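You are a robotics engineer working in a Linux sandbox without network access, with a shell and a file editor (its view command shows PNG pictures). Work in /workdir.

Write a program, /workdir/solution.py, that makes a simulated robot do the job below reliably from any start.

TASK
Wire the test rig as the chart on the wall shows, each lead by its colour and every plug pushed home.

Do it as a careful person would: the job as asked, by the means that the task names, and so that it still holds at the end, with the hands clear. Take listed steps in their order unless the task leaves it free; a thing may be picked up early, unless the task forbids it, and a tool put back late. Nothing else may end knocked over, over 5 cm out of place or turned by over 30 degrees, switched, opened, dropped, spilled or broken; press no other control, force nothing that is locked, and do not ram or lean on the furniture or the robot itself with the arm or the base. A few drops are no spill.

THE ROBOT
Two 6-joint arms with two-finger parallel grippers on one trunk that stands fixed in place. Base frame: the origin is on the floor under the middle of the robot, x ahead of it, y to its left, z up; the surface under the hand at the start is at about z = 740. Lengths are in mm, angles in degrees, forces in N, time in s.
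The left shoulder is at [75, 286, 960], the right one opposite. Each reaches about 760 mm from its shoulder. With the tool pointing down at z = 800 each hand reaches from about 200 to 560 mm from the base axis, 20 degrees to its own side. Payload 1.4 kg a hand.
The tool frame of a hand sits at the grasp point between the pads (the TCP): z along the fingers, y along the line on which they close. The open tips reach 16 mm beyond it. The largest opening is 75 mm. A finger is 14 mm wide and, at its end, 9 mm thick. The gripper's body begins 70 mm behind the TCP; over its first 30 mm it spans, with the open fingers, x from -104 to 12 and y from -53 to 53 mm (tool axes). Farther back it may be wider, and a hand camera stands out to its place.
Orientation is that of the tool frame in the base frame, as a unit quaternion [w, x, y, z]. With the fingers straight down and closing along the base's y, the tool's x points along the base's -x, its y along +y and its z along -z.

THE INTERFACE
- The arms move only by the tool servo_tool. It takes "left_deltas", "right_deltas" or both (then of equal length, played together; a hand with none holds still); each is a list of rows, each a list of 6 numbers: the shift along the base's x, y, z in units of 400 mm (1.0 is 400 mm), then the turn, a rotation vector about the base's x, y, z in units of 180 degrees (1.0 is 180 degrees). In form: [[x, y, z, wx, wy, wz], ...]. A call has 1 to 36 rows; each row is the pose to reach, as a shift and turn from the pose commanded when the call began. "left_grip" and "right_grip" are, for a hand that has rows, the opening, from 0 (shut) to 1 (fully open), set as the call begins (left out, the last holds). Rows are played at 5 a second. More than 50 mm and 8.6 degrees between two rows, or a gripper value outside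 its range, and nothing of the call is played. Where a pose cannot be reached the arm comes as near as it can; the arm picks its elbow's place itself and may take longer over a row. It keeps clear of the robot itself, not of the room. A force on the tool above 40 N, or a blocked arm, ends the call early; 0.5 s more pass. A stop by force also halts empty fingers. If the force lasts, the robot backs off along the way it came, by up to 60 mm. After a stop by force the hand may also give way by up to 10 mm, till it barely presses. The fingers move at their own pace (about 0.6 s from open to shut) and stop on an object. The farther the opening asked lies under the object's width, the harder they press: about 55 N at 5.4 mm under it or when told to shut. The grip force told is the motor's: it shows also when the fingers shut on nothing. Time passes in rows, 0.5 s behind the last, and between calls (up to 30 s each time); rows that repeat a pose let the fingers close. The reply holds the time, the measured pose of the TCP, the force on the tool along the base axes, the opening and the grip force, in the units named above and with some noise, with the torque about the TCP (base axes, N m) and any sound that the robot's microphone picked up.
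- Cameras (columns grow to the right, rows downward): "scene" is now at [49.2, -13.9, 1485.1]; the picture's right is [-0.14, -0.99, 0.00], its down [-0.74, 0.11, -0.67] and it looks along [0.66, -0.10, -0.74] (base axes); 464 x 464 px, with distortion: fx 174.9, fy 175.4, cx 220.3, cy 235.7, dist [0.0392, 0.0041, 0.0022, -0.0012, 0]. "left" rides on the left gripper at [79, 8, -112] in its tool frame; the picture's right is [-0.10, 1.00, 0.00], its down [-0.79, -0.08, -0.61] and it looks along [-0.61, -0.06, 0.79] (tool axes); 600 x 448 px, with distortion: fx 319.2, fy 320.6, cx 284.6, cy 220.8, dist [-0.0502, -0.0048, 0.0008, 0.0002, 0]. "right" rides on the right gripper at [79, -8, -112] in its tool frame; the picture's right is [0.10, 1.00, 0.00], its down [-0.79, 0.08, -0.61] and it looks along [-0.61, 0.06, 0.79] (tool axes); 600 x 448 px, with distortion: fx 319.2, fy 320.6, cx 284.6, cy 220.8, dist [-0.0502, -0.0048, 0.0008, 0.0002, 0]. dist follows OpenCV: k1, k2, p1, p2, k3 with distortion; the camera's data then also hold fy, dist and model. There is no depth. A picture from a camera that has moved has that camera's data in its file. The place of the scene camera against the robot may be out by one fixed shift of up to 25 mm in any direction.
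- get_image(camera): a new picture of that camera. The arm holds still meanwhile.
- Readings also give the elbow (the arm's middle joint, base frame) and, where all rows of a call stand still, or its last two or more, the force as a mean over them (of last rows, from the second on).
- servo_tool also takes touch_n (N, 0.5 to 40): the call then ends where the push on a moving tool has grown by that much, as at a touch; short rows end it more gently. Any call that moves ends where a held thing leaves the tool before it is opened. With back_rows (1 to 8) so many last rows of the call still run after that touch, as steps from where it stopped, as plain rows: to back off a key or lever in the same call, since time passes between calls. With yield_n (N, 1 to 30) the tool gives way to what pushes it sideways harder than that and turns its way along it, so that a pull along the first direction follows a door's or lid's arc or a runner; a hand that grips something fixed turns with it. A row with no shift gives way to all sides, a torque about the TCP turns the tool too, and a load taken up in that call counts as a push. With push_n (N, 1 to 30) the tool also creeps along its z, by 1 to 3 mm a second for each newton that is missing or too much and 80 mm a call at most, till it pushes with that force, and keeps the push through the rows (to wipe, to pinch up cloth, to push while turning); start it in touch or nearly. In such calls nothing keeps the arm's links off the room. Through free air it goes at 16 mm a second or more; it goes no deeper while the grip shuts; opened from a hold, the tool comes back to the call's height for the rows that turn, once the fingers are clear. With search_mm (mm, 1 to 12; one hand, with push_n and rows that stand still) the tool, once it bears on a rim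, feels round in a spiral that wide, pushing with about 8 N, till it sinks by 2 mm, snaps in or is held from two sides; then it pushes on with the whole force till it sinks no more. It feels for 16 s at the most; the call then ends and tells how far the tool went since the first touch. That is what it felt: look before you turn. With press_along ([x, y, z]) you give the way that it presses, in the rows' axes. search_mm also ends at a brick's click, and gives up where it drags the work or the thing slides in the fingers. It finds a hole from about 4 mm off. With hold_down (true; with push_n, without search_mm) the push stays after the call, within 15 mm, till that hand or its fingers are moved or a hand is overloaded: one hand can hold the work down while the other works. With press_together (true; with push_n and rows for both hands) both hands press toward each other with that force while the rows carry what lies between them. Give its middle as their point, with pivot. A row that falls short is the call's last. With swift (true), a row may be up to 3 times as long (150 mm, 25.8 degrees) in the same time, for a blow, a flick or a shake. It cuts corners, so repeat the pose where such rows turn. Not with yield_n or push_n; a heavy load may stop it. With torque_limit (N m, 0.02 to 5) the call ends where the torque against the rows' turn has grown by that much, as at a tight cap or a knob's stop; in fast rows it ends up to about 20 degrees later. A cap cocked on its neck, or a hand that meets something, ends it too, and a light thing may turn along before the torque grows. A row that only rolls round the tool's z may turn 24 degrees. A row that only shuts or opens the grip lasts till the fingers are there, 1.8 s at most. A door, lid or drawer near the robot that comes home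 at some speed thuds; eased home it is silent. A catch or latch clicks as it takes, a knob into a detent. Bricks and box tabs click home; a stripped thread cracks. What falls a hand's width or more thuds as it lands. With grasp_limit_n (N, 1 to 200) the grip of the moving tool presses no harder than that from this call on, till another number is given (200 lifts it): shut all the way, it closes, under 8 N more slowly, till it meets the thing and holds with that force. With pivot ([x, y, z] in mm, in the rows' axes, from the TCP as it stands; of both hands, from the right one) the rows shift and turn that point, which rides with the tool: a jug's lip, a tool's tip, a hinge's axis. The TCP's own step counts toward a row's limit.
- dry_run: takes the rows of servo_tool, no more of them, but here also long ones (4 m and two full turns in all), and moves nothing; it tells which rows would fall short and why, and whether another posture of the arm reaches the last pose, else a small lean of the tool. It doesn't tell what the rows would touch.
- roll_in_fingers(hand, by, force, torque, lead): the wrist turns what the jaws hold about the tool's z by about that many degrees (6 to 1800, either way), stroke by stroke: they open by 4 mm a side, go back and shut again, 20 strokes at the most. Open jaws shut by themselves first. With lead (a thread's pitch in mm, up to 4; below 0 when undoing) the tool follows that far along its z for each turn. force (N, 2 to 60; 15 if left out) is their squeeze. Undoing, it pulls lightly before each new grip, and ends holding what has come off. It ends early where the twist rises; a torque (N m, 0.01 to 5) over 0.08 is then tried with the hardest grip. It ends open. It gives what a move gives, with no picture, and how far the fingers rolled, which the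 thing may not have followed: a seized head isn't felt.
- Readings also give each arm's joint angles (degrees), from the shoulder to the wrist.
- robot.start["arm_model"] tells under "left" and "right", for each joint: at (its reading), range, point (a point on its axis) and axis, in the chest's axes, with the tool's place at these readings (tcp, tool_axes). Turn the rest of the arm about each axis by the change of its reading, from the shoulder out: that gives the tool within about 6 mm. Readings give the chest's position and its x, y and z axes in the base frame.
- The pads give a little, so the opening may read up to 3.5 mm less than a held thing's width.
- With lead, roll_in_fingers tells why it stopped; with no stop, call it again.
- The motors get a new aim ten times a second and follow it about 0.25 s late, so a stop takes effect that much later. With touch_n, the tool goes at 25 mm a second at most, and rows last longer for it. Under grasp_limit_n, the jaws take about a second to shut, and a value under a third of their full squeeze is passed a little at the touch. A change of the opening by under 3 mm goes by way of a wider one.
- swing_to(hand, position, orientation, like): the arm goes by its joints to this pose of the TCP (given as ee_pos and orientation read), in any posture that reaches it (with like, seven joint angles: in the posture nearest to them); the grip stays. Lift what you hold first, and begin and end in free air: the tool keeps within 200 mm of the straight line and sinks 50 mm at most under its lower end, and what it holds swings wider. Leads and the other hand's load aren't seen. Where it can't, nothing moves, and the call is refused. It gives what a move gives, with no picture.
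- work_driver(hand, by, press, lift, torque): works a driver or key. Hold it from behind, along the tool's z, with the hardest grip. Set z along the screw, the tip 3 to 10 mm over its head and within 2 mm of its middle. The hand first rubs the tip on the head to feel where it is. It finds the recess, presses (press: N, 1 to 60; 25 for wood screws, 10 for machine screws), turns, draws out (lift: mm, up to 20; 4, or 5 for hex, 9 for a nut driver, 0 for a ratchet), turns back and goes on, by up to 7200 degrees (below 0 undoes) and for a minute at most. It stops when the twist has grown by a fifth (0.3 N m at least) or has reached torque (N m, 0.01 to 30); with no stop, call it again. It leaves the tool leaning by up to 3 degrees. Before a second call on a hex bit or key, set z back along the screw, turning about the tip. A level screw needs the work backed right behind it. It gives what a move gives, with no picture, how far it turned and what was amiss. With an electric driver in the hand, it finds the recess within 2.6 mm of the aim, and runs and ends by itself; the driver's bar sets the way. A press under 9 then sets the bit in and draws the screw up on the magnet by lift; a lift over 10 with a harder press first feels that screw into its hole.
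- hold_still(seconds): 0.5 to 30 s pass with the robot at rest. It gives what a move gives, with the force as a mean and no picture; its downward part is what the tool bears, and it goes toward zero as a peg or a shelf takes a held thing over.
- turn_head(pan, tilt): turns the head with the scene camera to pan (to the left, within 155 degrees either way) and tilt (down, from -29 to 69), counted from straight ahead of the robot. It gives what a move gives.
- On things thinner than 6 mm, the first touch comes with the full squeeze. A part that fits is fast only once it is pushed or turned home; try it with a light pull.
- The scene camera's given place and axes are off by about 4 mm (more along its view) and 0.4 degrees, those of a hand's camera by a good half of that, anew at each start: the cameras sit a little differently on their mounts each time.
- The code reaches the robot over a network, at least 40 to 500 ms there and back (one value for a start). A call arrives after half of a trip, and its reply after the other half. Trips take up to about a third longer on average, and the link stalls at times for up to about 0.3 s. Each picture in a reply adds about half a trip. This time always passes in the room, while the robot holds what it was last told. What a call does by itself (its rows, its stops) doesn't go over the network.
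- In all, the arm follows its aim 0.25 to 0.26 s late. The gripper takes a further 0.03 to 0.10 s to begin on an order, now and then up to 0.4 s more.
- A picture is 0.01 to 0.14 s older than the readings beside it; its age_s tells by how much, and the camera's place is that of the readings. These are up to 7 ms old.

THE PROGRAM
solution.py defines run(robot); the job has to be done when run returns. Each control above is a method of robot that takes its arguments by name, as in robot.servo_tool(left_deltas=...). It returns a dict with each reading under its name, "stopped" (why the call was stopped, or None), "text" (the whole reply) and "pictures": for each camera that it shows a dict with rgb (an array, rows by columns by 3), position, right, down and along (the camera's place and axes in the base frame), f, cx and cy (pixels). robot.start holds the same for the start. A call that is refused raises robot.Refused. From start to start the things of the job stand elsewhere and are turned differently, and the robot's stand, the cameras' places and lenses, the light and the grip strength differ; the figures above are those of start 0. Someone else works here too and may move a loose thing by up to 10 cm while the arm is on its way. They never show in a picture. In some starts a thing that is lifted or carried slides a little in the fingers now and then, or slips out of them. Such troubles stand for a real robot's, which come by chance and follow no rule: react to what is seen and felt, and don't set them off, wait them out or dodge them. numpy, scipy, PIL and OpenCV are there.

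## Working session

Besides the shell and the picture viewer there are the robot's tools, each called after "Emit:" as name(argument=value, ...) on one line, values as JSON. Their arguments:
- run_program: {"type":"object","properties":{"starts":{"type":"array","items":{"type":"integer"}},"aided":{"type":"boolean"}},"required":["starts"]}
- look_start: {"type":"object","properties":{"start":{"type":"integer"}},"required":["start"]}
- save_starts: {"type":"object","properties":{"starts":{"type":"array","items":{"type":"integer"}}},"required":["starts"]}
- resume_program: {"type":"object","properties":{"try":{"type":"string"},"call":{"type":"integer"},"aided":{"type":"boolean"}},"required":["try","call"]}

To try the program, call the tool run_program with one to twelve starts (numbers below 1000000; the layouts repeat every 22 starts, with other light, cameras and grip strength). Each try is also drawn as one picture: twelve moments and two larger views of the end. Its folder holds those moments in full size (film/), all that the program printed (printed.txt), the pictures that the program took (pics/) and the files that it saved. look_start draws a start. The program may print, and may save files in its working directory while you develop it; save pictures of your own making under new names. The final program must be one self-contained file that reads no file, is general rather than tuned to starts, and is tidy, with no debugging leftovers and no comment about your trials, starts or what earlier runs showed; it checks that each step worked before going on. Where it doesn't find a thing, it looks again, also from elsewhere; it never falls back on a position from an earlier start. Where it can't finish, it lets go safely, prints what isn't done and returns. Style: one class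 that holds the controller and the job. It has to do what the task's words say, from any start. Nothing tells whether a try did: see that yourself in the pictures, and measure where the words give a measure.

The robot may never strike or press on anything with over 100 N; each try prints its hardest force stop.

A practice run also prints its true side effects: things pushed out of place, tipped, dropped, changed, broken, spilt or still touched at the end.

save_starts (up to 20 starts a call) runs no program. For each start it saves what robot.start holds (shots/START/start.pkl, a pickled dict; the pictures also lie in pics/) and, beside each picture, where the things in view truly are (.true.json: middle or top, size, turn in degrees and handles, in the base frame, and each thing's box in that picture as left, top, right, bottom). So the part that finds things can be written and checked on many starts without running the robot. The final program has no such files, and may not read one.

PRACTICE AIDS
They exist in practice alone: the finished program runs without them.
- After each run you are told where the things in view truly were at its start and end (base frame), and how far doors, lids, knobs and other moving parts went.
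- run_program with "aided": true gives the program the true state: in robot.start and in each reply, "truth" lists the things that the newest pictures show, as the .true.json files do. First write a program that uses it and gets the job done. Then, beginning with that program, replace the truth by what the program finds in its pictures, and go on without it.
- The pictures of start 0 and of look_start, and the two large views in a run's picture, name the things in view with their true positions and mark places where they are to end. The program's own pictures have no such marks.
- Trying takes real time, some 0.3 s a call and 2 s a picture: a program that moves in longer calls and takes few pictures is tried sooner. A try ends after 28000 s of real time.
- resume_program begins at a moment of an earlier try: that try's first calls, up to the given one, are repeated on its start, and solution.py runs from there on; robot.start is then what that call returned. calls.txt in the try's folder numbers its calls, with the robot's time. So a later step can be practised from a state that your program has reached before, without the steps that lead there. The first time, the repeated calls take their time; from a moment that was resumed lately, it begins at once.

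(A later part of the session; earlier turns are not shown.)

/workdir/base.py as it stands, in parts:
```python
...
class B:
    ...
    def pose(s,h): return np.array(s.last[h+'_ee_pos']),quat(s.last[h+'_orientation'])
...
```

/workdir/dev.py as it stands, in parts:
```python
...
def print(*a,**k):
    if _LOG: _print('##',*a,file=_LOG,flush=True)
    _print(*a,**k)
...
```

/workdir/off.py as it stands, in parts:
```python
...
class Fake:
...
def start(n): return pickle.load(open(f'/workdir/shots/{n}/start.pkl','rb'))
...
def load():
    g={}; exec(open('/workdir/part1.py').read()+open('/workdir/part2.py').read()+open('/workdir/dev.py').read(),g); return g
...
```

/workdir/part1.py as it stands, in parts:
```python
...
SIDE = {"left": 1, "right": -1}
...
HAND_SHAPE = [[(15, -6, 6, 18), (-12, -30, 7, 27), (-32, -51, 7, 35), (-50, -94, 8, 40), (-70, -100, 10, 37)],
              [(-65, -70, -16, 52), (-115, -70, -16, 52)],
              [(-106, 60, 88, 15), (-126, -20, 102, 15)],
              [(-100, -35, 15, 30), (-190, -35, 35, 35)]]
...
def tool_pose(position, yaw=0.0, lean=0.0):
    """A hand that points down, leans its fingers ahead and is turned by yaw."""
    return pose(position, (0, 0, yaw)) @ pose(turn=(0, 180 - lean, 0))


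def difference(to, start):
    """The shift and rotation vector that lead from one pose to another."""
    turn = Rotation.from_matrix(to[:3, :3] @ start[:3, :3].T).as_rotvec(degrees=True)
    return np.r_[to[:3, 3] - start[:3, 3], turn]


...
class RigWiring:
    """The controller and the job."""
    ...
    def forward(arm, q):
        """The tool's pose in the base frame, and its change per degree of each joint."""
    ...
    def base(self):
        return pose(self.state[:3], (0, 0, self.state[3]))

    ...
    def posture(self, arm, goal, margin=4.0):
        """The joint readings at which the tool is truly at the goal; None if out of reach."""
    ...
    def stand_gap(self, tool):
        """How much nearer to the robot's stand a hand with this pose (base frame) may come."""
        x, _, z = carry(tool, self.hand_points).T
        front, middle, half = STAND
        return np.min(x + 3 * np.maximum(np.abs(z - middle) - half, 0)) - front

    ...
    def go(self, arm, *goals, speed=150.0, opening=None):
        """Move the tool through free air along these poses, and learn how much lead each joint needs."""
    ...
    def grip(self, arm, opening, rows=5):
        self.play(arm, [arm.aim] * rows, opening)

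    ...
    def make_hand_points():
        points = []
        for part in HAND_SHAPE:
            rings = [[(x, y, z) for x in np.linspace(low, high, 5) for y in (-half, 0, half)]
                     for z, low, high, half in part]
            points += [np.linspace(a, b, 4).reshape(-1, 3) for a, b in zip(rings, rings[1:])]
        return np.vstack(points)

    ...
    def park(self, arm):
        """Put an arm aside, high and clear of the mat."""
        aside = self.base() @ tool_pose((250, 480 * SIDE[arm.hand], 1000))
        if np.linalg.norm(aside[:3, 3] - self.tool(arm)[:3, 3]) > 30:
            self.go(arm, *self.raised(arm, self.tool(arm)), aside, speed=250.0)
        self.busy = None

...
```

```bash
cd /workdir && grep -n "!!" runs/027_start*/log.txt | cut -c1-330 | head -20; cat s1.py lg.sh
```

```text
runs/027_start42/log.txt:114:   !! ["left hand out of reach, approached as far as the arm can: row 4 (row 4: the arm would meet the robot's body; short by 16.0 mm and 0.0 degrees)"]
runs/027_start42/log.txt:118:   !! ["left hand out of reach, approached as far as the arm can: row 4 (row 4: the arm would meet the robot's body; short by 7.0 mm and 2.0 degrees)"]
runs/027_start42/log.txt:132:   !! ["left hand out of reach, approached as far as the arm can: row 1 (row 1: the arm would meet the robot's body; short by 35.0 mm and 1.0 degrees)"]
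runs/027_start42/log.txt:135:   !! ["left hand out of reach, approached as far as the arm can: row 1 (row 1: the arm would meet the robot's body; short by 24.0 mm and 0.0 degrees)"]
runs/027_start42/log.txt:291:   !! ["left hand out of reach, approached as far as the arm can: row 1 (row 1: the arm would meet the robot's body; short by 4.0 mm and 1.0 degrees)"]
runs/027_start42/log.txt:302:   !! ["left hand out of reach, approached as far as the arm can: row 1 (row 1: the arm would meet the robot's body; short by 16.0 mm and 1.0 degrees)"]
runs/027_start42/log.txt:307:   !! ["left hand out of reach, approached as far as the arm can: row 1 (row 1: the arm would meet the robot's body; short by 25.0 mm and 0.0 degrees)"]
# one line for each attempt at a socket
import sys,re
for run in sys.argv[1:]:
    out=[]
    for l in open(f'runs/{run}/log.txt'):
        if '=====' in l: p=l.split(); k=re.search(r'/ *(\d+)',l)[1]; out.append(f"{k}:{l.split('=====')[1].split()[1][:4]} ")
        elif not out: continue
        elif 'turning' in l: out[-1]+='T'
        elif 'trimmed' in l: out[-1]+='p'
        elif 'heard' in l: out[-1]+={'snap':'!','pop':'<POP>','thud':'<THUD>'}.get(l.split()[-1],'<%s>'%l.split('heard')[1].strip())
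        elif 'push 17.5' in l: out[-1]+='h'
        elif 'push 24.5' in l: out[-1]+='H'
        elif l.startswith('##') and 'clock' not in l and 'Not done' not in l: out[-1]+=' {'+re.sub(r'.*?: ','',l.strip(),count=1)[:45].replace('the ','')+'}'
    print(run,' | '.join(out))
#!/bin/bash
# lg.sh RUN from to : the log between two pictures
awk -F'/' -v a=$2 -v b=$3 '{split($2,p," "); if ($0 ~ /^ *[0-9]+\//) k=p[1]+0; if (k>=a && k<=b) print}' runs/$1/log.txt | cut -c1-${4:-140}
```

```bash
cd /workdir && cat > t53.py <<'E'
from off import *
g=load(); globals().update(g)
w=RigWiring(Fake(start(20))); w.state[:4]=(-457.5,50,-782.5,0)
def shape(op):
    e=(op-30)/2
    S=[[(z,a,b,h+e) for z,a,b,h in HAND_SHAPE[0]]]+HAND_SHAPE[1:]
    g['HAND_SHAPE']=S; p=g['RigWiring'].make_hand_points(); g['HAND_SHAPE']=HAND_SHAPE; return p
print(w.arms['left'].limits, w.arms['right'].limits)
for phi in (0,15,25,35,45,55):
    op=17*np.cos(np.radians(phi))+44*np.sin(np.radians(phi))+11
    w.hand_points=shape(op)
    row=[]
    for lean in (0,-8,-15,-22,-30):
        hold=w.hold(lean,-phi,0,0)
        P=pose((200,0,746),(0,0,90))@hold
        row.append(f'{200-w.stand_gap(P):.0f}')
    print(phi,round(op),row)
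for y in (-560,-453,-350,-286,-181,-90,0,90,214,262,349):
  for x in (185,205):
    o=[]
    for hand,arm in w.arms.items():
        for yaw in (-55,-45,-35,35,45,55):
            s=''
            for lean in (-8,-15,-22):
                P=pose((x,y,746),(0,0,yaw))@w.hold(lean,0,0,0)
                s+='#' if all(w.posture(arm,w.base()@pose((0,0,h))@P,7.0) is not None for h in (0,50)) else '.'
            o.append(s)
        o.append('|')
    print(x,y,' '.join(o))
E
python t53.py
```

```text
[[-148.  -88.    2.  -88.    2. -118.]
 [ 173.  118.  175.   88.  178.  118.]] [[-148.  -88.    2.  -88.    2. -118.]
 [ 173.  118.  175.   88.  178.  118.]]
0 28 ['220', '220', '220', '220', '220']
15 39 ['214', '211', '209', '207', '204']
25 45 ['214', '211', '207', '204', '200']
35 50 ['224', '208', '204', '200', '195']
45 54 ['234', '204', '199', '194', '189']
55 57 ['242', '198', '192', '187', '182']
185 -560 ... ... ... ... ... ... | ### ### ### ### ### ### |
205 -560 ... ... ... ... ... ... | ### ### ### ### ### ### |
185 -453 ... ... ... ... ... ... | ### ### ### ### ### ### |
205 -453 ... ... ... ... ... ... | ### ### ### ### ### ### |
185 -350 ... ... ... ... ... ... | ### ### ### ### ### ### |
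205 -350 ... ... ... ... ... ... | ### ### ### ### ### ### |
185 -286 ... ... ... ... ... ... | ### ### ### ### ### ### |
205 -286 ... ... ... ... ... ... | ### ### ### ### ### ### |
185 -181 ... ... ... ### ..# ... | ### ### ### ### ### ### |
205 -181 ... ... ... ### ### ... | ### ### ### ### ### ### |
185 -90 #.. ##. ##. ### ### ... | ### ### ### ### ### ### |
205 -90 #.. #.. ##. ### ### ... | ### ### ### ### ### ### |
185 0 ### ### ### ### ### .## | .## ### ### ### ### ### |
205 0 ### ### ### ### ### ### | ### ### ### ### ### ### |
185 90 ### ### ### ### ### ### | ... ### ### ##. ##. #.. |
205 90 ### ### ### ### ### ### | ... ### ### ##. #.. #.. |
185 214 ### ### ### ### ### ### | ... ... ### ... ... ... |
205 214 ### ### ### ### ### ### | ... .## ### ... ... ... |
185 262 ### ### ### ### ### ### | ... ... ... ... ... ... |
205 262 ### ### ### ### ### ### | ... ... ... ... ... ... |
185 349 ### ### ### ### ### ### | ... ... ... ... ... ... |
205 349 ### ### ### ### ### ### | ... ... ... ... ... ... |
```

```bash
cd /workdir && cat > job7.py <<'E'
def run(robot):
    global _LOG; _LOG=open('log.txt','w')
    import re
    w=RigWiring(robot); w.state[:4]=(-700,80,-778,0); rng=np.random.default_rng(2); D=[]
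    for a in w.arms.values(): w.park(a)
    for hand,arm in w.arms.items():
        s=SIDE[hand]
        for opening in (24,56):
            w.go(arm,w.base()@tool_pose((330,200*s,920)),opening=opening); w.grip(arm,opening)
            for yaw,lean in itertools.product((-90,-65,-55,-45,-35,-25,0,25,35,45,55,65,90),(-5,-15,-25,-35)):
              for z in (750,770,800) if lean in(-15,-25) and abs(yaw) in (35,45) else (750,):
                y=s*rng.uniform(50,520); roll=0
                P=lambda x:pose((x,y,z),(0,0,yaw))@pose(turn=(roll,0,0))@tool_pose((0,0,0),0,lean)
                q=w.posture(arm,w.base()@P(330)); q2=w.posture(arm,w.base()@P(190))
                if q is None or q2 is None: continue
                path=[w.forward(arm,x)[0] for x in w.path(arm,arm.q,q,400.)][-30:]+[P(330),P(100)]
                t=robot.dry_run(**{hand+'_deltas':[(difference(p,arm.command)/np.repeat([400.,180.],3)).tolist() for p in path]})['text']
                m=re.search(r'\(row (\d+): ([^;]*); short by ([\d.]+) mm and ([\d.]+)',t)
                D.append((hand,P(0),q,(y,z,yaw,lean,opening),m and (int(m[1])-len(path),m[2],100+float(m[3]),float(m[4])),t))
        w.park(arm)
    _pk.dump(D,open('dry.pkl','wb'))
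    print(Counter((d[4][0]==0,d[4][1]) if d[4] else None for d in D))
E
cat part1.py part2.py dev.py job7.py > solution.py
```

```text
(no output)
```

Emit:
run_program(starts=[0])

```text
start 0: the program ran to its end; ended at 51 s after 271 calls; force stops 0; side effects: none; picture: runs/028_start0/film.png
truly, at the start (base frame, mm): red lead middle [342.0, 127.0, 743.0]; red plug middle [334.0, 302.0, 746.0], turned 2.0 degrees; red plug middle [350.0, -47.0, 746.0], turned -178.0 degrees; yellow lead middle [383.0, 130.0, 743.0]; yellow plug middle [369.0, 306.0, 746.0], turned 5.0 degrees; yellow plug middle [397.0, -46.0, 746.0], turned -175.0 degrees; blue lead middle [479.0, 110.0, 743.0]; blue plug middle [479.0, 286.0, 746.0], turned 0.0 degrees; blue plug middle [478.0, -67.0, 746.0], turned 180.0 degrees; green lead middle [313.0, -274.0, 743.0]; green plug middle [295.0, -98.0, 746.0], turned 6.0 degrees; green plug middle [330.0, -450.0, 746.0], turned -174.0 degrees; white lead middle [394.0, -335.0, 743.0]; white plug middle [411.0, -161.0, 746.0], turned -6.0 degrees; white plug middle [377.0, -509.0, 746.0], turned 174.0 degrees; purple lead middle [457.0, -314.0, 743.0]
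truly, at the end (base frame, mm): red lead middle [342.0, 127.0, 743.0]; red plug middle [334.0, 302.0, 746.0], turned 2.0 degrees; red plug middle [350.0, -47.0, 746.0], turned -178.0 degrees; yellow lead middle [383.0, 130.0, 743.0]; yellow plug middle [369.0, 306.0, 746.0], turned 5.0 degrees; yellow plug middle [397.0, -46.0, 746.0], turned -175.0 degrees; blue lead middle [479.0, 110.0, 743.0]; blue plug middle [479.0, 286.0, 746.0], turned 0.0 degrees; blue plug middle [478.0, -67.0, 746.0], turned 180.0 degrees; green lead middle [313.0, -274.0, 743.0]; green plug middle [295.0, -98.0, 746.0], turned 6.0 degrees; green plug middle [330.0, -450.0, 746.0], turned -174.0 degrees; white lead middle [394.0, -335.0, 743.0]; white plug middle [411.0, -161.0, 746.0], turned -6.0 degrees; white plug middle [377.0, -509.0, 746.0], turned 174.0 degrees; purple lead middle [457.0, -314.0, 743.0]
Counter({(True, "the arm would meet the robot's body"): 241, None: 19})
```

```bash
cd /workdir && cat > t54.py <<'E'
from off import *
g=load(); globals().update(g)
d=pickle.load(open('runs/028_start0/dry.pkl','rb'))
w=RigWiring(Fake(start(20)))
def shape(op):
    e=(op-30)/2
    S=[[(z,a,b,h+e) for z,a,b,h in HAND_SHAPE[0]]]+HAND_SHAPE[1:]
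    g['HAND_SHAPE']=S; p=g['RigWiring'].make_hand_points(); g['HAND_SHAPE']=HAND_SHAPE; return p
from collections import defaultdict
T=defaultdict(list)
for hand,P,q,(y,z,yaw,lean,op),m,t in d:
    w.hand_points=shape(op)
    T[op,z,yaw,lean].append((m[2] if m else 100,-w.stand_gap(P),y))
for op in (24,56):
  for z in (750,770,800):
    print('opening',op,'z',z)
    for yaw in (-90,-65,-55,-45,-35,-25,0,25,35,45,55,65,90):
        if any(T[op,z,yaw,l] for l in (-5,-15,-25,-35)): print(f'{yaw:4d}',' | '.join(' '.join(f'{a:.0f}@{y:.0f}' for a,b,y in T[op,z,yaw,l]).ljust(17)+(f' m{T[op,z,yaw,l][0][1]:.0f}' if T[op,z,yaw,l] else '     ') for l in (-5,-15,-25,-35)))
E
python t54.py
```

```text
opening 24 z 750
 -90 221@173 217@-385  m220 | 221@190           m220 | 217@433 219@-308  m220 | 220@93 219@-186   m220
 -65 200@332 200@-100  m206 | 199@392 196@-51   m201 | 194@138 100@-476  m197 | 191@-365          m194
 -55 196@179 198@-146  m215 | 192@359 192@-171  m195 | 186@314 188@-269  m190 | 181@121 130@-435  m186
 -45 192@253 193@-105  m224 | 188@365 100@-505  m190 | 161@505 182@-351  m185 | 175@138 175@-91   m180
 -35 188@213 188@-271  m231 | 181@290 181@-327  m185 | 173@200 100@-469  m179 | 168@376 166@-234  m173
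 -25 182@100 192@-317  m236 | 175@99 100@-501   m181 | 168@145 168@-384  m172 | 160@466 156@-397  m166
   0 186@370 100@-507  m237 | 160@449 160@-176  m180 | 152@353 152@-172  m157 | 142@241 142@-249  m149
  25 191@293 182@-189  m236 | 175@329 175@-356  m181 | 139@455 151@-497  m172 | 159@256 160@-122  m166
  35 100@469 188@-293  m231 | 181@338 182@-368  m185 | 175@375 175@-396  m179 | 166@152 168@-142  m173
  45 193@97 194@-81    m224 | 188@68 188@-440   m190 | 100@472 182@-421  m185 | 176@-177          m180
  55 198@328 196@-386  m215 | 189@410 192@-162  m195 | 188@241 186@-86   m190 | 183@142 183@-400  m186
  65 200@131 200@-70   m206 | 198@135 199@-379  m201 | 194@334 194@-183  m197 | 191@103 193@-279  m194
  90                        | 111@442 221@-164  m220 | 221@-270          m220 | 219@262 220@-217  m220
opening 24 z 770
 -45                        | 188@249 100@-494  m190 | 185@371 185@-219  m186 |                       
 -35                        | 176@469 183@-344  m185 | 161@484 179@-163  m182 |                       
  35                        | 158@440 183@-282  m185 | 178@209 179@-465  m182 |                       
  45                        | 188@380 167@-503  m190 | 152@443 185@-392  m186 |                       
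opening 24 z 800
 -45                        | 188@348 188@-165  m190 | 186@234 186@-378  m187 |                       
 -35                        | 185@415 183@-376  m185 | 183@271 183@-122  m186 |                       
  35                        | 184@284 167@-479  m185 | 184@296 183@-103  m186 |                       
  45                        | 188@265 188@-57   m190 | 187@231 176@-477  m187 |                       
opening 56 z 750
 -90 221@280           m221 | 220@342 222@-273  m221 | 221@287           m221 | 100@-426          m221
 -65 216@403 213@-339  m218 | 210@320 212@-183  m214 | 206@340 100@-507  m210 | 204@288 203@-212  m207
 -55 182@503 211@-365  m215 | 203@157 205@-395  m208 | 199@374 199@-175  m203 | 196@311 196@-56   m199
 -45 203@70 129@-470   m224 | 198@189 100@-500  m202 | 192@56 193@-253   m196 | 188@439           m191
 -35 196@102 100@-514  m231 | 191@77 191@-165   m194 | 183@200 183@-159  m188 | 176@222 176@-218  m182
 -25 189@296 189@-91   m236 | 182@53 182@-121   m186 | 173@120 175@-71   m179 | 168@149 166@-343  m173
   0 192@257 193@-282  m237 | 160@192 160@-164  m180 | 152@338 152@-297  m157 | 142@184 142@-249  m149
  25 147@478 190@-360  m236 | 100@502 177@-488  m186 | 173@78 175@-216   m179 | 165@148 166@-353  m173
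  35 196@315 198@-153  m231 | 165@412 177@-492  m194 | 183@265 183@-171  m188 | 119@457 178@-194  m182
  45 181@423 203@-437  m224 | 198@75 198@-265   m202 | 192@90 193@-176   m196 | 188@231 186@-186  m191
  55 209@260 211@-202  m215 | 152@428 205@-135  m208 | 134@437 199@-397  m203 | 196@307 196@-135  m199
  65 198@422 215@-191  m218 | 210@241 210@-77   m214 | 100@508 210@-405  m210 | 203@334 203@-221  m207
  90 100@505 222@-358  m221 | 221@-152          m221 | 100@465 222@-60   m221 | 221@313 222@-202  m221
opening 56 z 770
 -45                        | 185@486 199@-130  m202 | 195@189 196@-331  m197 |                       
 -35                        | 144@511 192@-331  m194 | 188@73 188@-81    m191 |                       
  35                        | 192@80 193@-340   m194 | 186@364 188@-125  m191 |                       
  45                        | 100@509 199@-180  m202 | 195@170 196@-395  m197 |                       
opening 56 z 800
 -45                        | 198@419 199@-122  m202 | 100@-515          m198 |                       
 -35                        | 193@260 194@-255  m194 | 194@233 194@-129  m195 |                       
  35                        | 193@137 194@-125  m194 | 100@475 193@-134  m195 |                       
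  45                        | 199@339 199@-247  m202 | 198@342 198@-78   m198 |                       
```

```bash
cd /workdir && python s1.py 027_start38 027_start37 027_start41 027_start34 027_start36 027_start40; ./lg.sh 027_start38 105 260 170 | head -230
```

```text
027_start38 13:SONA p!h | 20:A p!h | 27:BATT T {fingers did not get around red plug} | 36:BATT Tp!h | 52:POWE ph!H | 60:JOYS p!h | 68:B p!h | 75:CAME p!h | 82:USB p!h | 89:SPEA p!h | 96:SOUN phHhH {plug is not home} | 106:SOUN hH {plug is not home} | 109:SERV T {arm was stopped: stopped in row 3 (right } | 118:SERV TTTT {green plug does not stay turned toward th} | 138:D TTp!h | 155:SERV Tp!h | 167:SOUN hH {plug is not home} | 170:SOUN hH {plug is not home} | 173:SOUN hH {plug is not home} | 176:SOUN hH {plug is not home}
027_start37 13:SONA  {arm was stopped: stopped in row 7 (right } {arm was stopped: stopped in row 5 (right } {arm was stopped: stopped in row 4 (right } | 19:SONA p!h | 28:A p!h | 35:BATT p!h | 42:POWE p!hhH | 52:JOYS ph!H | 60:B p!h | 67:SPEA p!h | 74:SOUN phphH!h | 85:CAME p {white plug does not sit right in fing} {a pose is out of reach} | 94:CAME p!h | 109:USB phHpphppp {white plug did not go into USB} | 132:USB T {white plug is out of reach} | 134:SERV Tp!h | 146:D Tp!h | 158:USB T {plug is out of reach} | 161:USB T {white plug is not where it was seen} | 164:USB T {white plug is not where it was seen} | 167:USB T {white plug is not where it was seen}
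027_start41 13:SONA p!h | 20:A p!h | 27:JOYS T {fingers did not shut on yellow plug a} | 36:JOYS  {fingers did not shut on yellow plug a} | 40:B T {fingers did not get around yellow plu} | 49:B Tp!h | 61:BATT p!h | 68:POWE p!h | 75:SPEA p!h | 82:SOUN ph!H | 89:CAME p!h | 96:USB p!h | 103:D Tp!h | 115:SERV T {fingers did not get around green plug} | 124:SERV T {fingers did not get around green plug} | 133:JOYS T {fingers did not shut on yellow plug a} | 144:JOYS php!h | 153:SERV T {fingers did not get around green plug} | 162:SERV T {fingers did not get around green plug} | 171:SERV T {fingers did not get around green plug} | 180:SERV T {fingers did not get around green plug} | 200:POWE hH | 203:A  | 204:SOUN  | 205:JOYS hH | 219:A  | 231:A  {dev limit}
027_start34 13:SONA p!h | 20:A p!h | 27:BATT phH!h | 36:POWE p!hh {arm was stopped: stopped in row 16 (left } | 46:JOYS p!h | 53:B p!h | 60:SERV p!h | 67:D p!h | 75:SPEA pph {arm was stopped: stopped in row 15 (right}!h | 88:SOUN p!h | 95:CAME T {white plug is out of reach} | 97:CAME T {white plug is out of reach} | 99:USB p!h | 106:CAME Tp!h {## All plugs are home.}
027_start36 13:SONA p!h | 20:A p!h | 27:JOYS p!h | 34:B p!h | 41:BATT TphH!h | 59:POWE p!hhH | 68:SPEA  {purple plug does not sit right in fin} | 74:SPEA  {arm was stopped: stopped in row 1 (right } | 80:SOUN ph {arm was stopped: stopped in row 18 (right}ph!HhH | 93:CAME p!h | 100:USB p!h | 107:SERV p!h | 114:D Tp!h | 128:SPEA Tp!h {## All plugs are home.}
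027_start40 13:SONA p!h | 20:A Tp!h | 32:BATT Tp!h | 45:POWE p!h | 52:JOYS p!h | 59:B p!h | 66:SPEA ph!H | 73:SOUN p!h | 81:CAME Tp!h | 93:USB Tp!hhH | 108:SERV p!h | 115:D p!h | 136:CAME hH {## All plugs are home.}
 333/105   width 11.6 54.2
 334/105   push 3.5 [10.2 -1.4 -0.7] 
 335/105   push 17.5 [10.6 -1.4 -0.4] 
 336/105   push 24.5 [11.0 -1.0 -0.8] 
 337/105   push 3.5 [11.1 -1.1 0.2] 
 341/106   gap SOUND [(3.2, 0.71), (3.2, 0.72), (3.2, 0.72), (3.3, 0.72), (9.7, 0.47)] cover 0.98 rig 0.66 
 341/106   inspect SOUND [0 0 80] 0.66 185 [0.9 1.2 0.5 0.1 -0.2 0.1]
## purple plug for SOUND: the plug is not home
 343/106 ===== purple SOUND clock 713.2 real 1095
 345/107   gap SOUND [(3.0, 0.7), (3.1, 0.71), (3.1, 0.71), (3.1, 0.69), (9.3, 0.42)] cover 0.98 rig 0.67 
 345/107   inspect SOUND [0 0 80] 0.67 193 [0.1 0.4 -0.2 0.0 -0.0 0.1]
 349/108   width 11.4 54.2
 350/108   push 3.5 [10.4 -0.1 -0.5] 
 351/108   push 17.5 [11.8 -0.5 -0.7] 
 352/108   push 24.5 [11.9 -0.4 -1.4] 
 353/108   push 3.5 [12.0 -0.5 -0.9] 
 357/109   gap SOUND [(3.0, 0.66), (3.0, 0.67), (2.9, 0.69), (3.0, 0.66), (9.2, 0.49)] cover 0.99 rig 0.69 
 357/109   inspect SOUND [0 0 80] 0.69 192 [0.9 1.2 0.5 0.1 -0.2 0.2]
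## purple plug for SOUND: the plug is not home
 359/109 ===== green SERVO clock 749.0 real 1152
 361/110 seen green [-241 -419] [('[-241 -418]', -96, np.float64(1.16))]
 361/110 turning green
 363/111   with right hold [-10 -15 1] to [-120 -148] -40
 365/112   hover [-243.2 -421.0 -35.7] -94 1.09 0.83
 367/113   at 14 [-243.8 -421.1 -35.5] -95 0.83 miss [-1.5 -1.9 12.3]
 369/114   at 0 [-243.9 -421.3 -35.3] -95 0.79 miss [-1.6 -1.4 5.0]
 371/115   at 12 [-243.9 -421.1 -35.3] -96 0.81 miss [-0.8 -0.4 7.4]
 373/116   at 0 [-243.4 -421.1 -35.1] -97 0.73 miss [1.7 0.4 4.6]
 375/117   at 12 [-243.4 -420.7 -35.4] -97 0.77 miss [-0.6 -0.5 5.8]
 377/118   at 0 [-243.6 -420.7 -35.1] -96 0.85 miss [0.1 1.1 4.7]
 378/118   width 15.3 53.7
## green plug for SERVO: the arm was stopped: stopped in row 3 (right hand): the held thing left the tool; the commanded pose is now the measured one
 386/118 ===== green SERVO clock 794.9 real 1215
 388/119 seen green [-120 -148] [('[-110 -158]', 4, np.float64(1.14)), ('[-213 -15]', 20, np.float64(1.13))]
 388/119 turning green
 390/120   with right hold [0 -15 0] to [-150 -178] -40
 392/121   hover [-110.2 -158.6 -35.8] 3 1.1 0.89
 394/122   at 14 [-110.7 -158.7 -34.9] 3 0.9 miss [-0.2 0.1 13.3]
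 396/123   at 0 [-111.1 -158.9 -34.8] 3 0.82 miss [0.1 0.4 -0.7]
 397/123   width 15.6 54.2
 403/124 seen green [-150 -178] [('[-148 -178]', -15, np.float64(1.14)), ('[-214 -5]', 17, np.float64(1.13))]
 403/124 turning green
 405/125   with right hold [0 0 0] to [-150 -208] -40
 407/126   hover [-147.7 -178.1 -36.0] -13 1.12 0.95
 409/127   at 14 [-147.8 -178.3 -36.6] -12 0.9 miss [-0.3 0.4 15.4]
 411/128   at 0 [-147.1 -178.5 -37.3] -12 0.91 miss [-1.1 0.1 2.0]
 412/128   width 15.7 54.0
 418/129 seen green [-150 -208] [('[-154 -207]', -25, np.float64(1.19)), ('[-214 -4]', 23, np.float64(1.15))]
 418/129 turning green
 420/130   with right hold [0 0 0] to [-120 -148] -40
 422/131   hover [-152.3 -207.5 -37.0] -24 1.14 0.96
 424/132   at 14 [-152.3 -207.9 -36.8] -23 0.91 miss [-0.6 0.7 13.3]
 426/133   at 0 [-152.8 -208.4 -36.7] -23 0.91 miss [-1.0 0.4 1.3]
 427/133   width 15.8 53.8
 433/134 seen green [-120 -148] [('[-214 -3]', 21, np.float64(1.17)), ('[-121 -150]', -2, np.float64(1.12))]
 433/134 turning green
 435/135   with right hold [0 -15 0] to [-150 -178] -40
 437/136   hover [-120.9 -150.5 -36.0] -3 1.04 0.68
 439/137   at 14 [-121.6 -151.4 -35.5] -3 0.8 miss [0.4 0.6 13.0]
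 441/138   at 0 [-121.9 -151.3 -34.9] -2 0.79 miss [-0.0 -0.3 -0.7]
 442/138   width 15.7 53.7
## green plug for SERVO: the green plug does not stay turned toward the rig
 448/138 ===== green D clock 911.9 real 1392
 450/139 seen green [-214 -3] [('[-149 -180]', -18, np.float64(1.15)), ('[-214 1]', 21, np.float64(1.09))]
 450/139 turning green
 452/140   with right hold [0 15 0] to [-120 -70] 40
 454/141   hover [-214.5 0.8 -36.5] 21 1.15 0.96
 456/142   at 14 [-214.2 0.9 -36.2] 21 0.94 miss [1.0 -0.4 14.7]
 458/143   at 0 [-213.6 0.4 -36.3] 20 0.83 miss [-0.9 -0.7 2.5]
 459/143   width 15.6 53.8
 465/144 seen green [-120 -70] [('[-147 -192]', 22, np.float64(1.14)), ('[-119 -71]', 12, np.float64(1.09))]
 465/144 turning green
 467/145   with right hold [0 -15 0] to [-120 -40] 40
 469/146   hover [-118.9 -71.2 -35.4] 10 1.09 0.85
 471/147   at 14 [-119.6 -71.5 -34.8] 11 0.84 miss [-0.5 -1.3 12.0]
 473/148   at 0 [-119.8 -71.2 -34.5] 11 0.82 miss [-0.4 -0.4 -0.5]
 474/148   width 15.5 54.0
 480/149 seen green [-120 -40] [('[-147 -193]', 19, np.float64(1.15)), ('[-119 -41]', 22, np.float64(1.0))]
 480/149 taking green right [4 -45 9]
 482/150   hover [-117.2 -39.6 -36.2] 21 1.04 0.75
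 484/151   at 14 [-118.4 -40.3 -34.4] 22 0.89 miss [0.6 0.8 10.7]
 486/152   at 0 [-118.4 -40.8 -34.8] 22 0.9 miss [-0.2 0.3 -0.4]
 487/152   width 15.3 54.1
 490/153   rig 0.87 666 [0.0 0.0] [-0.2 -0.4 -0.4 0.1 0.1 -0.1]
 492/154   rig 0.88 454 [-0.1 -0.2 -0.2 -0.0 0.0 -0.0]
 492/154   held 0.95 78 [-0.0 0.3 1.1]
 492/154   before [-5.0 0.1 2.3]
 493/154   push 0.0 [-0.3 0.9 5.2] T[433 -140 787] -89.0 89
 495/154   trimmed [-0.5 0.1 2.9] T[432 -140 785] -89.0 89
 496/154   push 3.5 [-0.2 0.4 2.9] T[433 -140 785] -89.0 89
 497/154   push 3.5 [7.7 0.1 0.7] T[440 -140 783] -89.0 87
 498/154   heard snap
 498/154   push 17.5 [12.6 -0.2 0.9] T[445 -140 783] -89.0 87
 499/154   push 3.5 [13.0 -0.2 1.2] T[445 -140 783] -89.0 87
 503/155   gap D [(0.6, 0.75), (0.7, 0.75), (0.7, 0.76), (3.8, 0.5), (11.1, 0.32)] cover 1.0 rig 0.81 T[445 -140 783] -89.0 88
 503/155   inspect D [0 0 80] 0.81 165 [0.6 1.4 0.6 0.1 -0.2 0.3]
 503/155 ===== green SERVO clock 1010.1 real 1530
 505/156 seen green [-147 -193] [('[-143 -208]', -38, np.float64(1.11))]
 505/156 turning green
 507/157   with right hold [0 -15 0] to [-120 -148] -40
 509/158   hover [-141.8 -206.6 -35.6] -37 1.08 0.83
 511/159   at 14 [-142.0 -206.0 -35.6] -36 0.83 miss [-1.1 0.6 13.6]
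 513/160   at 0 [-142.7 -206.6 -35.2] -36 0.74 miss [-0.8 0.1 -0.5]
 514/160   width 15.7 53.6
 520/161 seen green [-120 -148] [('[-121 -151]', -36, np.float64(1.1))]
 520/161 taking green right [0 -45 0]
 522/162   hover [-118.7 -151.6 -36.3] -34 1.1 0.91
 524/163   at 14 [-119.4 -151.9 -35.6] -35 0.87 miss [-0.1 0.3 12.3]
 526/164   at 0 [-120.5 -151.1 -35.0] -35 0.81 miss [-0.7 -1.5 -0.4]
 527/164   width 15.5 54.3
 530/165   rig 0.93 719 [-0.2 0.0] [-0.2 -0.6 -0.3 -0.1 0.1 -0.0]
 532/166   rig 0.89 470 [0.2 -0.0 -0.0 0.0 -0.0 0.0]
 532/166   held 0.86 71 [-0.3 0.2 0.7]
 532/166   before [-4.6 0.7 2.3]
 533/166   push 0.0 [-0.3 0.4 3.1] T[431 -308 785] -91.0 90
 535/166   trimmed [0.8 0.1 3.5] T[432 -308 785] -91.0 90
 536/166   push 3.5 [0.5 -0.2 3.1] T[433 -308 786] -91.0 90
 537/166   push 3.5 [8.6 1.0 0.0] T[441 -308 783] -90.0 88
 538/166   heard snap
 538/166   push 17.5 [13.8 0.2 -0.2] T[446 -308 782] -90.0 88
 539/166   push 3.5 [14.1 0.5 0.8] T[446 -308 782] -90.0 89
 543/167   gap SERVO [(0.3, 0.66), (0.4, 0.67), (0.4, 0.62), (5.8, 0.38), (9.7, 0.3)] cover 0.99 rig 0.75 T[446 -308 782] -90.0 89
 543/167   inspect SERVO [0 0 80] 0.75 250 [1.4 0.7 0.9 0.0 -0.3 0.2]
 543/167 ===== purple SOUND clock 1086.7 real 1620
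 545/168   gap SOUND [(3.1, 0.72), (3.1, 0.72), (3.1, 0.73), (3.2, 0.74), (9.9, 0.35)] cover 0.99 rig 0.64 
 545/168   inspect SOUND [0 0 80] 0.64 134 [0.3 0.6 0.3 0.1 -0.1 0.1]
 549/169   width 11.7 54.3
 550/169   push 3.5 [10.7 0.5 -0.3] 
 551/169   push 17.5 [11.4 -0.3 -1.7] 
 552/169   push 24.5 [11.8 -0.5 -2.5] 
 553/169   push 3.5 [11.8 -0.4 -2.3] 
 557/170   gap SOUND [(3.3, 0.72), (3.4, 0.74), (3.4, 0.76), (3.4, 0.77), (9.6, 0.48)] cover 0.99 rig 0.66 
 557/170   inspect SOUND [0 0 80] 0.66 138 [1.1 1.1 0.7 0.2 -0.2 0.1]
## purple plug for SOUND: the plug is not home
 559/170 ===== purple SOUND clock 1123.0 real 1682
 561/171   gap SOUND [(3.1, 0.64), (3.1, 0.64), (3.1, 0.64), (3.1, 0.64), (13.0, 0.42)] cover 0.99 rig 0.58 
 561/171   inspect SOUND [0 0 80] 0.58 123 [0.3 0.5 0.4 0.1 -0.1 0.1]
 565/172   width 11.6 54.2
 566/172   push 3.5 [10.8 0.4 -0.5] 
 567/172   push 17.5 [11.4 0.7 -1.6] 
 568/172   push 24.5 [11.5 0.2 -2.4] 
 569/172   push 3.5 [11.5 -0.9 -1.5] 
 573/173   gap SOUND [(3.4, 0.74), (3.4, 0.74), (3.4, 0.74), (3.4, 0.74), (10.0, 0.47)] cover 0.99 rig 0.66 
 573/173   inspect SOUND [0 0 80] 0.66 134 [0.8 1.4 0.7 0.2 -0.2 0.1]
## purple plug for SOUND: the plug is not home
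 575/173 ===== purple SOUND clock 1159.5 real 1742
 577/174   gap SOUND [(3.1, 0.66), (3.1, 0.66), (3.2, 0.68), (3.3, 0.7), (9.3, 0.43)] cover 0.99 rig 0.65 
 577/174   inspect SOUND [0 0 80] 0.65 138 [0.5 -0.0 0.3 0.0 -0.1 0.0]
 581/175   width 11.6 53.9
 582/175   push 3.5 [10.3 0.5 -0.6] 
 583/175   push 17.5 [11.0 0.0 -1.9] 
 584/175   push 24.5 [11.1 -0.2 -2.4] 
 585/175   push 3.5 [10.9 -0.4 -2.1] 
 589/176   gap SOUND [(3.5, 0.72), (3.4, 0.72), (3.4, 0.72), (3.5, 0.7), (8.2, 0.57)] cover 0.99 rig 0.68 
 589/176   inspect SOUND [0 0 80] 0.68 139 [1.0 1.5 0.9 0.2 -0.3 0.1]
## purple plug for SOUND: the plug is not home
 591/176 ===== purple SOUND clock 1194.9 real 1798
 593/177   gap SOUND [(3.2, 0.72), (3.2, 0.72), (3.2, 0.72), (3.4, 0.61), (11.3, 0.44)] cover 0.99 rig 0.69 
 593/177   inspect SOUND [0 0 80] 0.69 143 [0.3 0.2 0.3 0.0 -0.1 0.1]
 597/178   width 11.3 54.1
 598/178   push 3.5 [10.2 -0.3 -0.6] 
 599/178   push 17.5 [11.5 -0.5 -2.0] 
 600/178   push 24.5 [11.6 -0.7 -2.7] 
 601/178   push 3.5 [11.6 -0.9 -2.1] 
 605/179   gap SOUND [(3.3, 0.7), (3.4, 0.72), (3.3, 0.7), (3.4, 0.74), (8.7, 0.48)] cover 0.99 rig 0.68 
 605/179   inspect SOUND [0 0 80] 0.68 138 [0.8 1.2 0.6 0.2 -0.2 0.1]
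## purple plug for SOUND: the plug is not home
 609/180   gap SPEAKER [(0.3, 0.65), (0.4, 0.65), (0.4, 0.68), (5.8, 0.43), (11.0, 0.37)] cover 0.99 rig 0.88 
 609/180   inspect SPEAKER [0 0 80] 0.88 228 [0.3 -1.4 0.6 -0.2 -0.1 -0.0]
 611/181   gap CAMERA [(0.8, 0.81), (0.8, 0.79), (0.8, 0.8), (7.5, 0.41), (11.5, 0.38)] cover 1.0 rig 0.79 T[444 -390 782] -90.0 91
 611/181   inspect CAMERA [0 0 80] 0.79 254 [0.6 0.4 0.7 -0.0 -0.2 0.1]
 613/182   gap SERVO [(0.5, 0.62), (0.5, 0.59), (0.5, 0.61), (5.6, 0.41), (11.0, 0.32)] cover 0.98 rig 0.72 T[446 -308 782] -90.0 89
 613/182   inspect SERVO [0 0 80] 0.72 239 [0.3 0.6 0.1 0.1 -0.1 0.1]
 615/183   gap USB [(1.2, 0.7), (1.2, 0.71), (1.3, 0.74), (5.2, 0.47), (11.4, 0.31)] cover 0.98 rig 0.74 T[443 -181 782] -85.0 90
 615/183   inspect USB [0 0 80] 0.74 142 [0.4 0.1 0.3 -0.0 -0.1 0.1]
 617/184   gap D [(0.7, 0.63), (0.7, 0.64), (0.8, 0.62), (3.2, 0.44), (10.1, 0.44)] cover 1.0 rig 0.68 T[445 -140 783] -89.0 88
 617/184   inspect D [0 0 80] 0.68 140 [-0.2 0.4 -0.2 -0.0 -0.0 0.2]
 621/185   gap B [(0.1, 0.76), (0.1, 0.79), (0.1, 0.82), (6.1, 0.48), (10.9, 0.39)] cover 0.99 rig 0.78 T[445 -59 782] -91.0 89
 621/185   inspect B [-10 -12 -80] 0.78 123 [-0.3 -0.5 -0.1 -0.0 -0.0 -0.1]
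 623/186   gap A [(0.3, 0.86), (0.3, 0.85), (0.3, 0.8), (5.9, 0.62), (11.0, 0.41)] cover 0.86 rig 0.69 T[445 -20 782] -90.0 89
 623/186   inspect A [0 0 -80] 0.69 121 [-0.0 -0.1 0.0 0.0 -0.0 -0.1]
 625/187   gap POWER [(0.9, 0.59), (1.0, 0.61), (1.0, 0.61), (5.8, 0.47), (11.7, 0.47)] cover 0.99 rig 0.71 T[443 20 781] -90.0 93
 625/187   inspect POWER [0 0 -80] 0.71 148 [0.2 0.2 0.1 -0.0 -0.0 0.0]
 627/188   gap SONAR [(0.2, 0.67), (0.4, 0.56), (0.7, 0.65), (6.7, 0.39), (11.2, 0.38)] cover 0.99 rig 0.75 T[445 108 782] -90.0 90
 627/188   inspect SONAR [0 0 80] 0.75 234 [0.8 0.5 0.4 -0.0 -0.1 0.2]
 629/189   gap JOYSTICK [(0.7, 0.49), (0.7, 0.48), (0.8, 0.51), (5.2, 0.26), (12.0, 0.35)] cover 0.98 rig 0.85 T[445 190 781] -90.0 92
 629/189   inspect JOYSTICK [0 0 80] 0.85 278 [-0.3 1.0 -0.1 0.1 0.1 0.1]
 631/190   gap BATTERY [(-0.2, 0.7), (-0.2, 0.63), (0.2, 0.56), (5.0, 0.41), (8.5, 0.39)] cover 1.0 rig 0.79 T[444 272 782] -90.0 90
 631/190   inspect BATTERY [0 0 80] 0.79 185 [-0.3 1.0 -0.7 0.1 0.1 -0.0]
## Not done: the purple plug is not home in SOUND
## clock 1276.8 calls 632 pics 191 real 1914
```

```bash
cd /workdir && ./lg.sh 027_start38 96 105 150; python s1.py $(ls runs | grep -E "^02[347]") | grep -o "[0-9]*:[A-Z]* [T]*p[^|]*" | awk '{print $1,$2}' | sed 's/[0-9]*://; s/ T*/ /' | sort | uniq -c | awk '$3!="p!h"'
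```

```text
 302/ 96   gap SPEAKER [(0.3, 0.65), (0.3, 0.66), (0.4, 0.66), (7.6, 0.38), (10.7, 0.42)] cover 0.99 rig 0.8 
 302/ 96   inspect SPEAKER [0 0 80] 0.8 210 [1.5 -0.6 1.7 -0.2 -0.4 0.1]
 302/ 96 ===== purple SOUND clock 618.8 real 899
 304/ 97 seen purple [-75 -45] [('[-81 -95]', 70, np.float64(1.13))]
 304/ 97 taking purple right [0 -45 0]
 306/ 98   hover [-82.3 -95.5 -36.4] 69 0.81 0.51
 308/ 99   at 14 [-82.1 -95.6 -34.8] 70 0.84 miss [0.3 -1.1 12.1]
 310/100   at 0 [-81.2 -94.6 -35.4] 70 0.88 miss [-1.5 -3.1 2.0]
 311/100   width 11.2 53.6
 314/101   rig 0.88 658 [0.0 -0.8] [-0.1 -0.2 -1.3 0.1 0.3 0.1]
 316/102   rig 0.87 572 [0.2 -0.2 0.1 -0.0 -0.0 0.0]
 316/102   held 0.66 41 [0.3 0.0 2.2]
 316/102   again [-6.7 0.5 -0.9]
 318/103   before [-5.9 0.1 1.5]
 319/103   push 0.0 [-1.7 0.4 2.3] 
 320/103   trimmed [-0.5 0.1 1.4] 
 321/103   push 3.5 [-0.2 0.3 1.4] 
 322/103   push 3.5 [7.8 0.1 -1.3] 
 323/103   push 17.5 [10.8 0.0 -3.1] 
 324/103   push 24.5 [11.5 -0.1 -3.3] 
 325/103   push 3.5 [11.9 -0.3 -3.0] 
 329/104   gap SOUND [(3.3, 0.56), (3.4, 0.54), (3.4, 0.54), (3.4, 0.5), (7.7, 0.29)] cover 0.97 rig 0.66 
 329/104   inspect SOUND [0 0 80] 0.66 187 [0.9 1.4 0.4 0.2 -0.2 0.2]
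 333/105   width 11.6 54.2
 334/105   push 3.5 [10.2 -1.4 -0.7] 
 335/105   push 17.5 [10.6 -1.4 -0.4] 
 336/105   push 24.5 [11.0 -1.0 -0.8] 
 337/105   push 3.5 [11.1 -1.1 0.2] 
      1 A phHp!h
      1 A phHphHp!h
      1 B p!hhH
      2 B pppppp
      1 BATT p!hhH
      2 BATT ph
      4 BATT phH!h
      1 CAME p
      1 CAME pp!h
      1 CAME pp!hhH
      1 CAME pppppp
      1 D phHp!h
      2 JOYS p!hhH
      1 JOYS ph
      1 JOYS ph!H
      1 JOYS phHp!h
      1 JOYS php!h
      1 POWE p!hh
      6 POWE p!hhH
      1 POWE ph!H
      1 SERV ph!HhH
      1 SERV phH!h
      1 SERV pp!h
      1 SERV pph
      1 SERV ppp!h
      1 SONA p!hhH
      2 SOUN p!hhH
      1 SOUN ph
      1 SOUN ph!H
      2 SOUN phH!h
      1 SOUN phHhH
      1 SOUN phphH!h
      5 SPEA p!hhH
      1 SPEA ph!H
      1 SPEA phH
      1 SPEA phHp!h
      1 SPEA pph
      3 USB p!hhH
      1 USB phHpphppp
```

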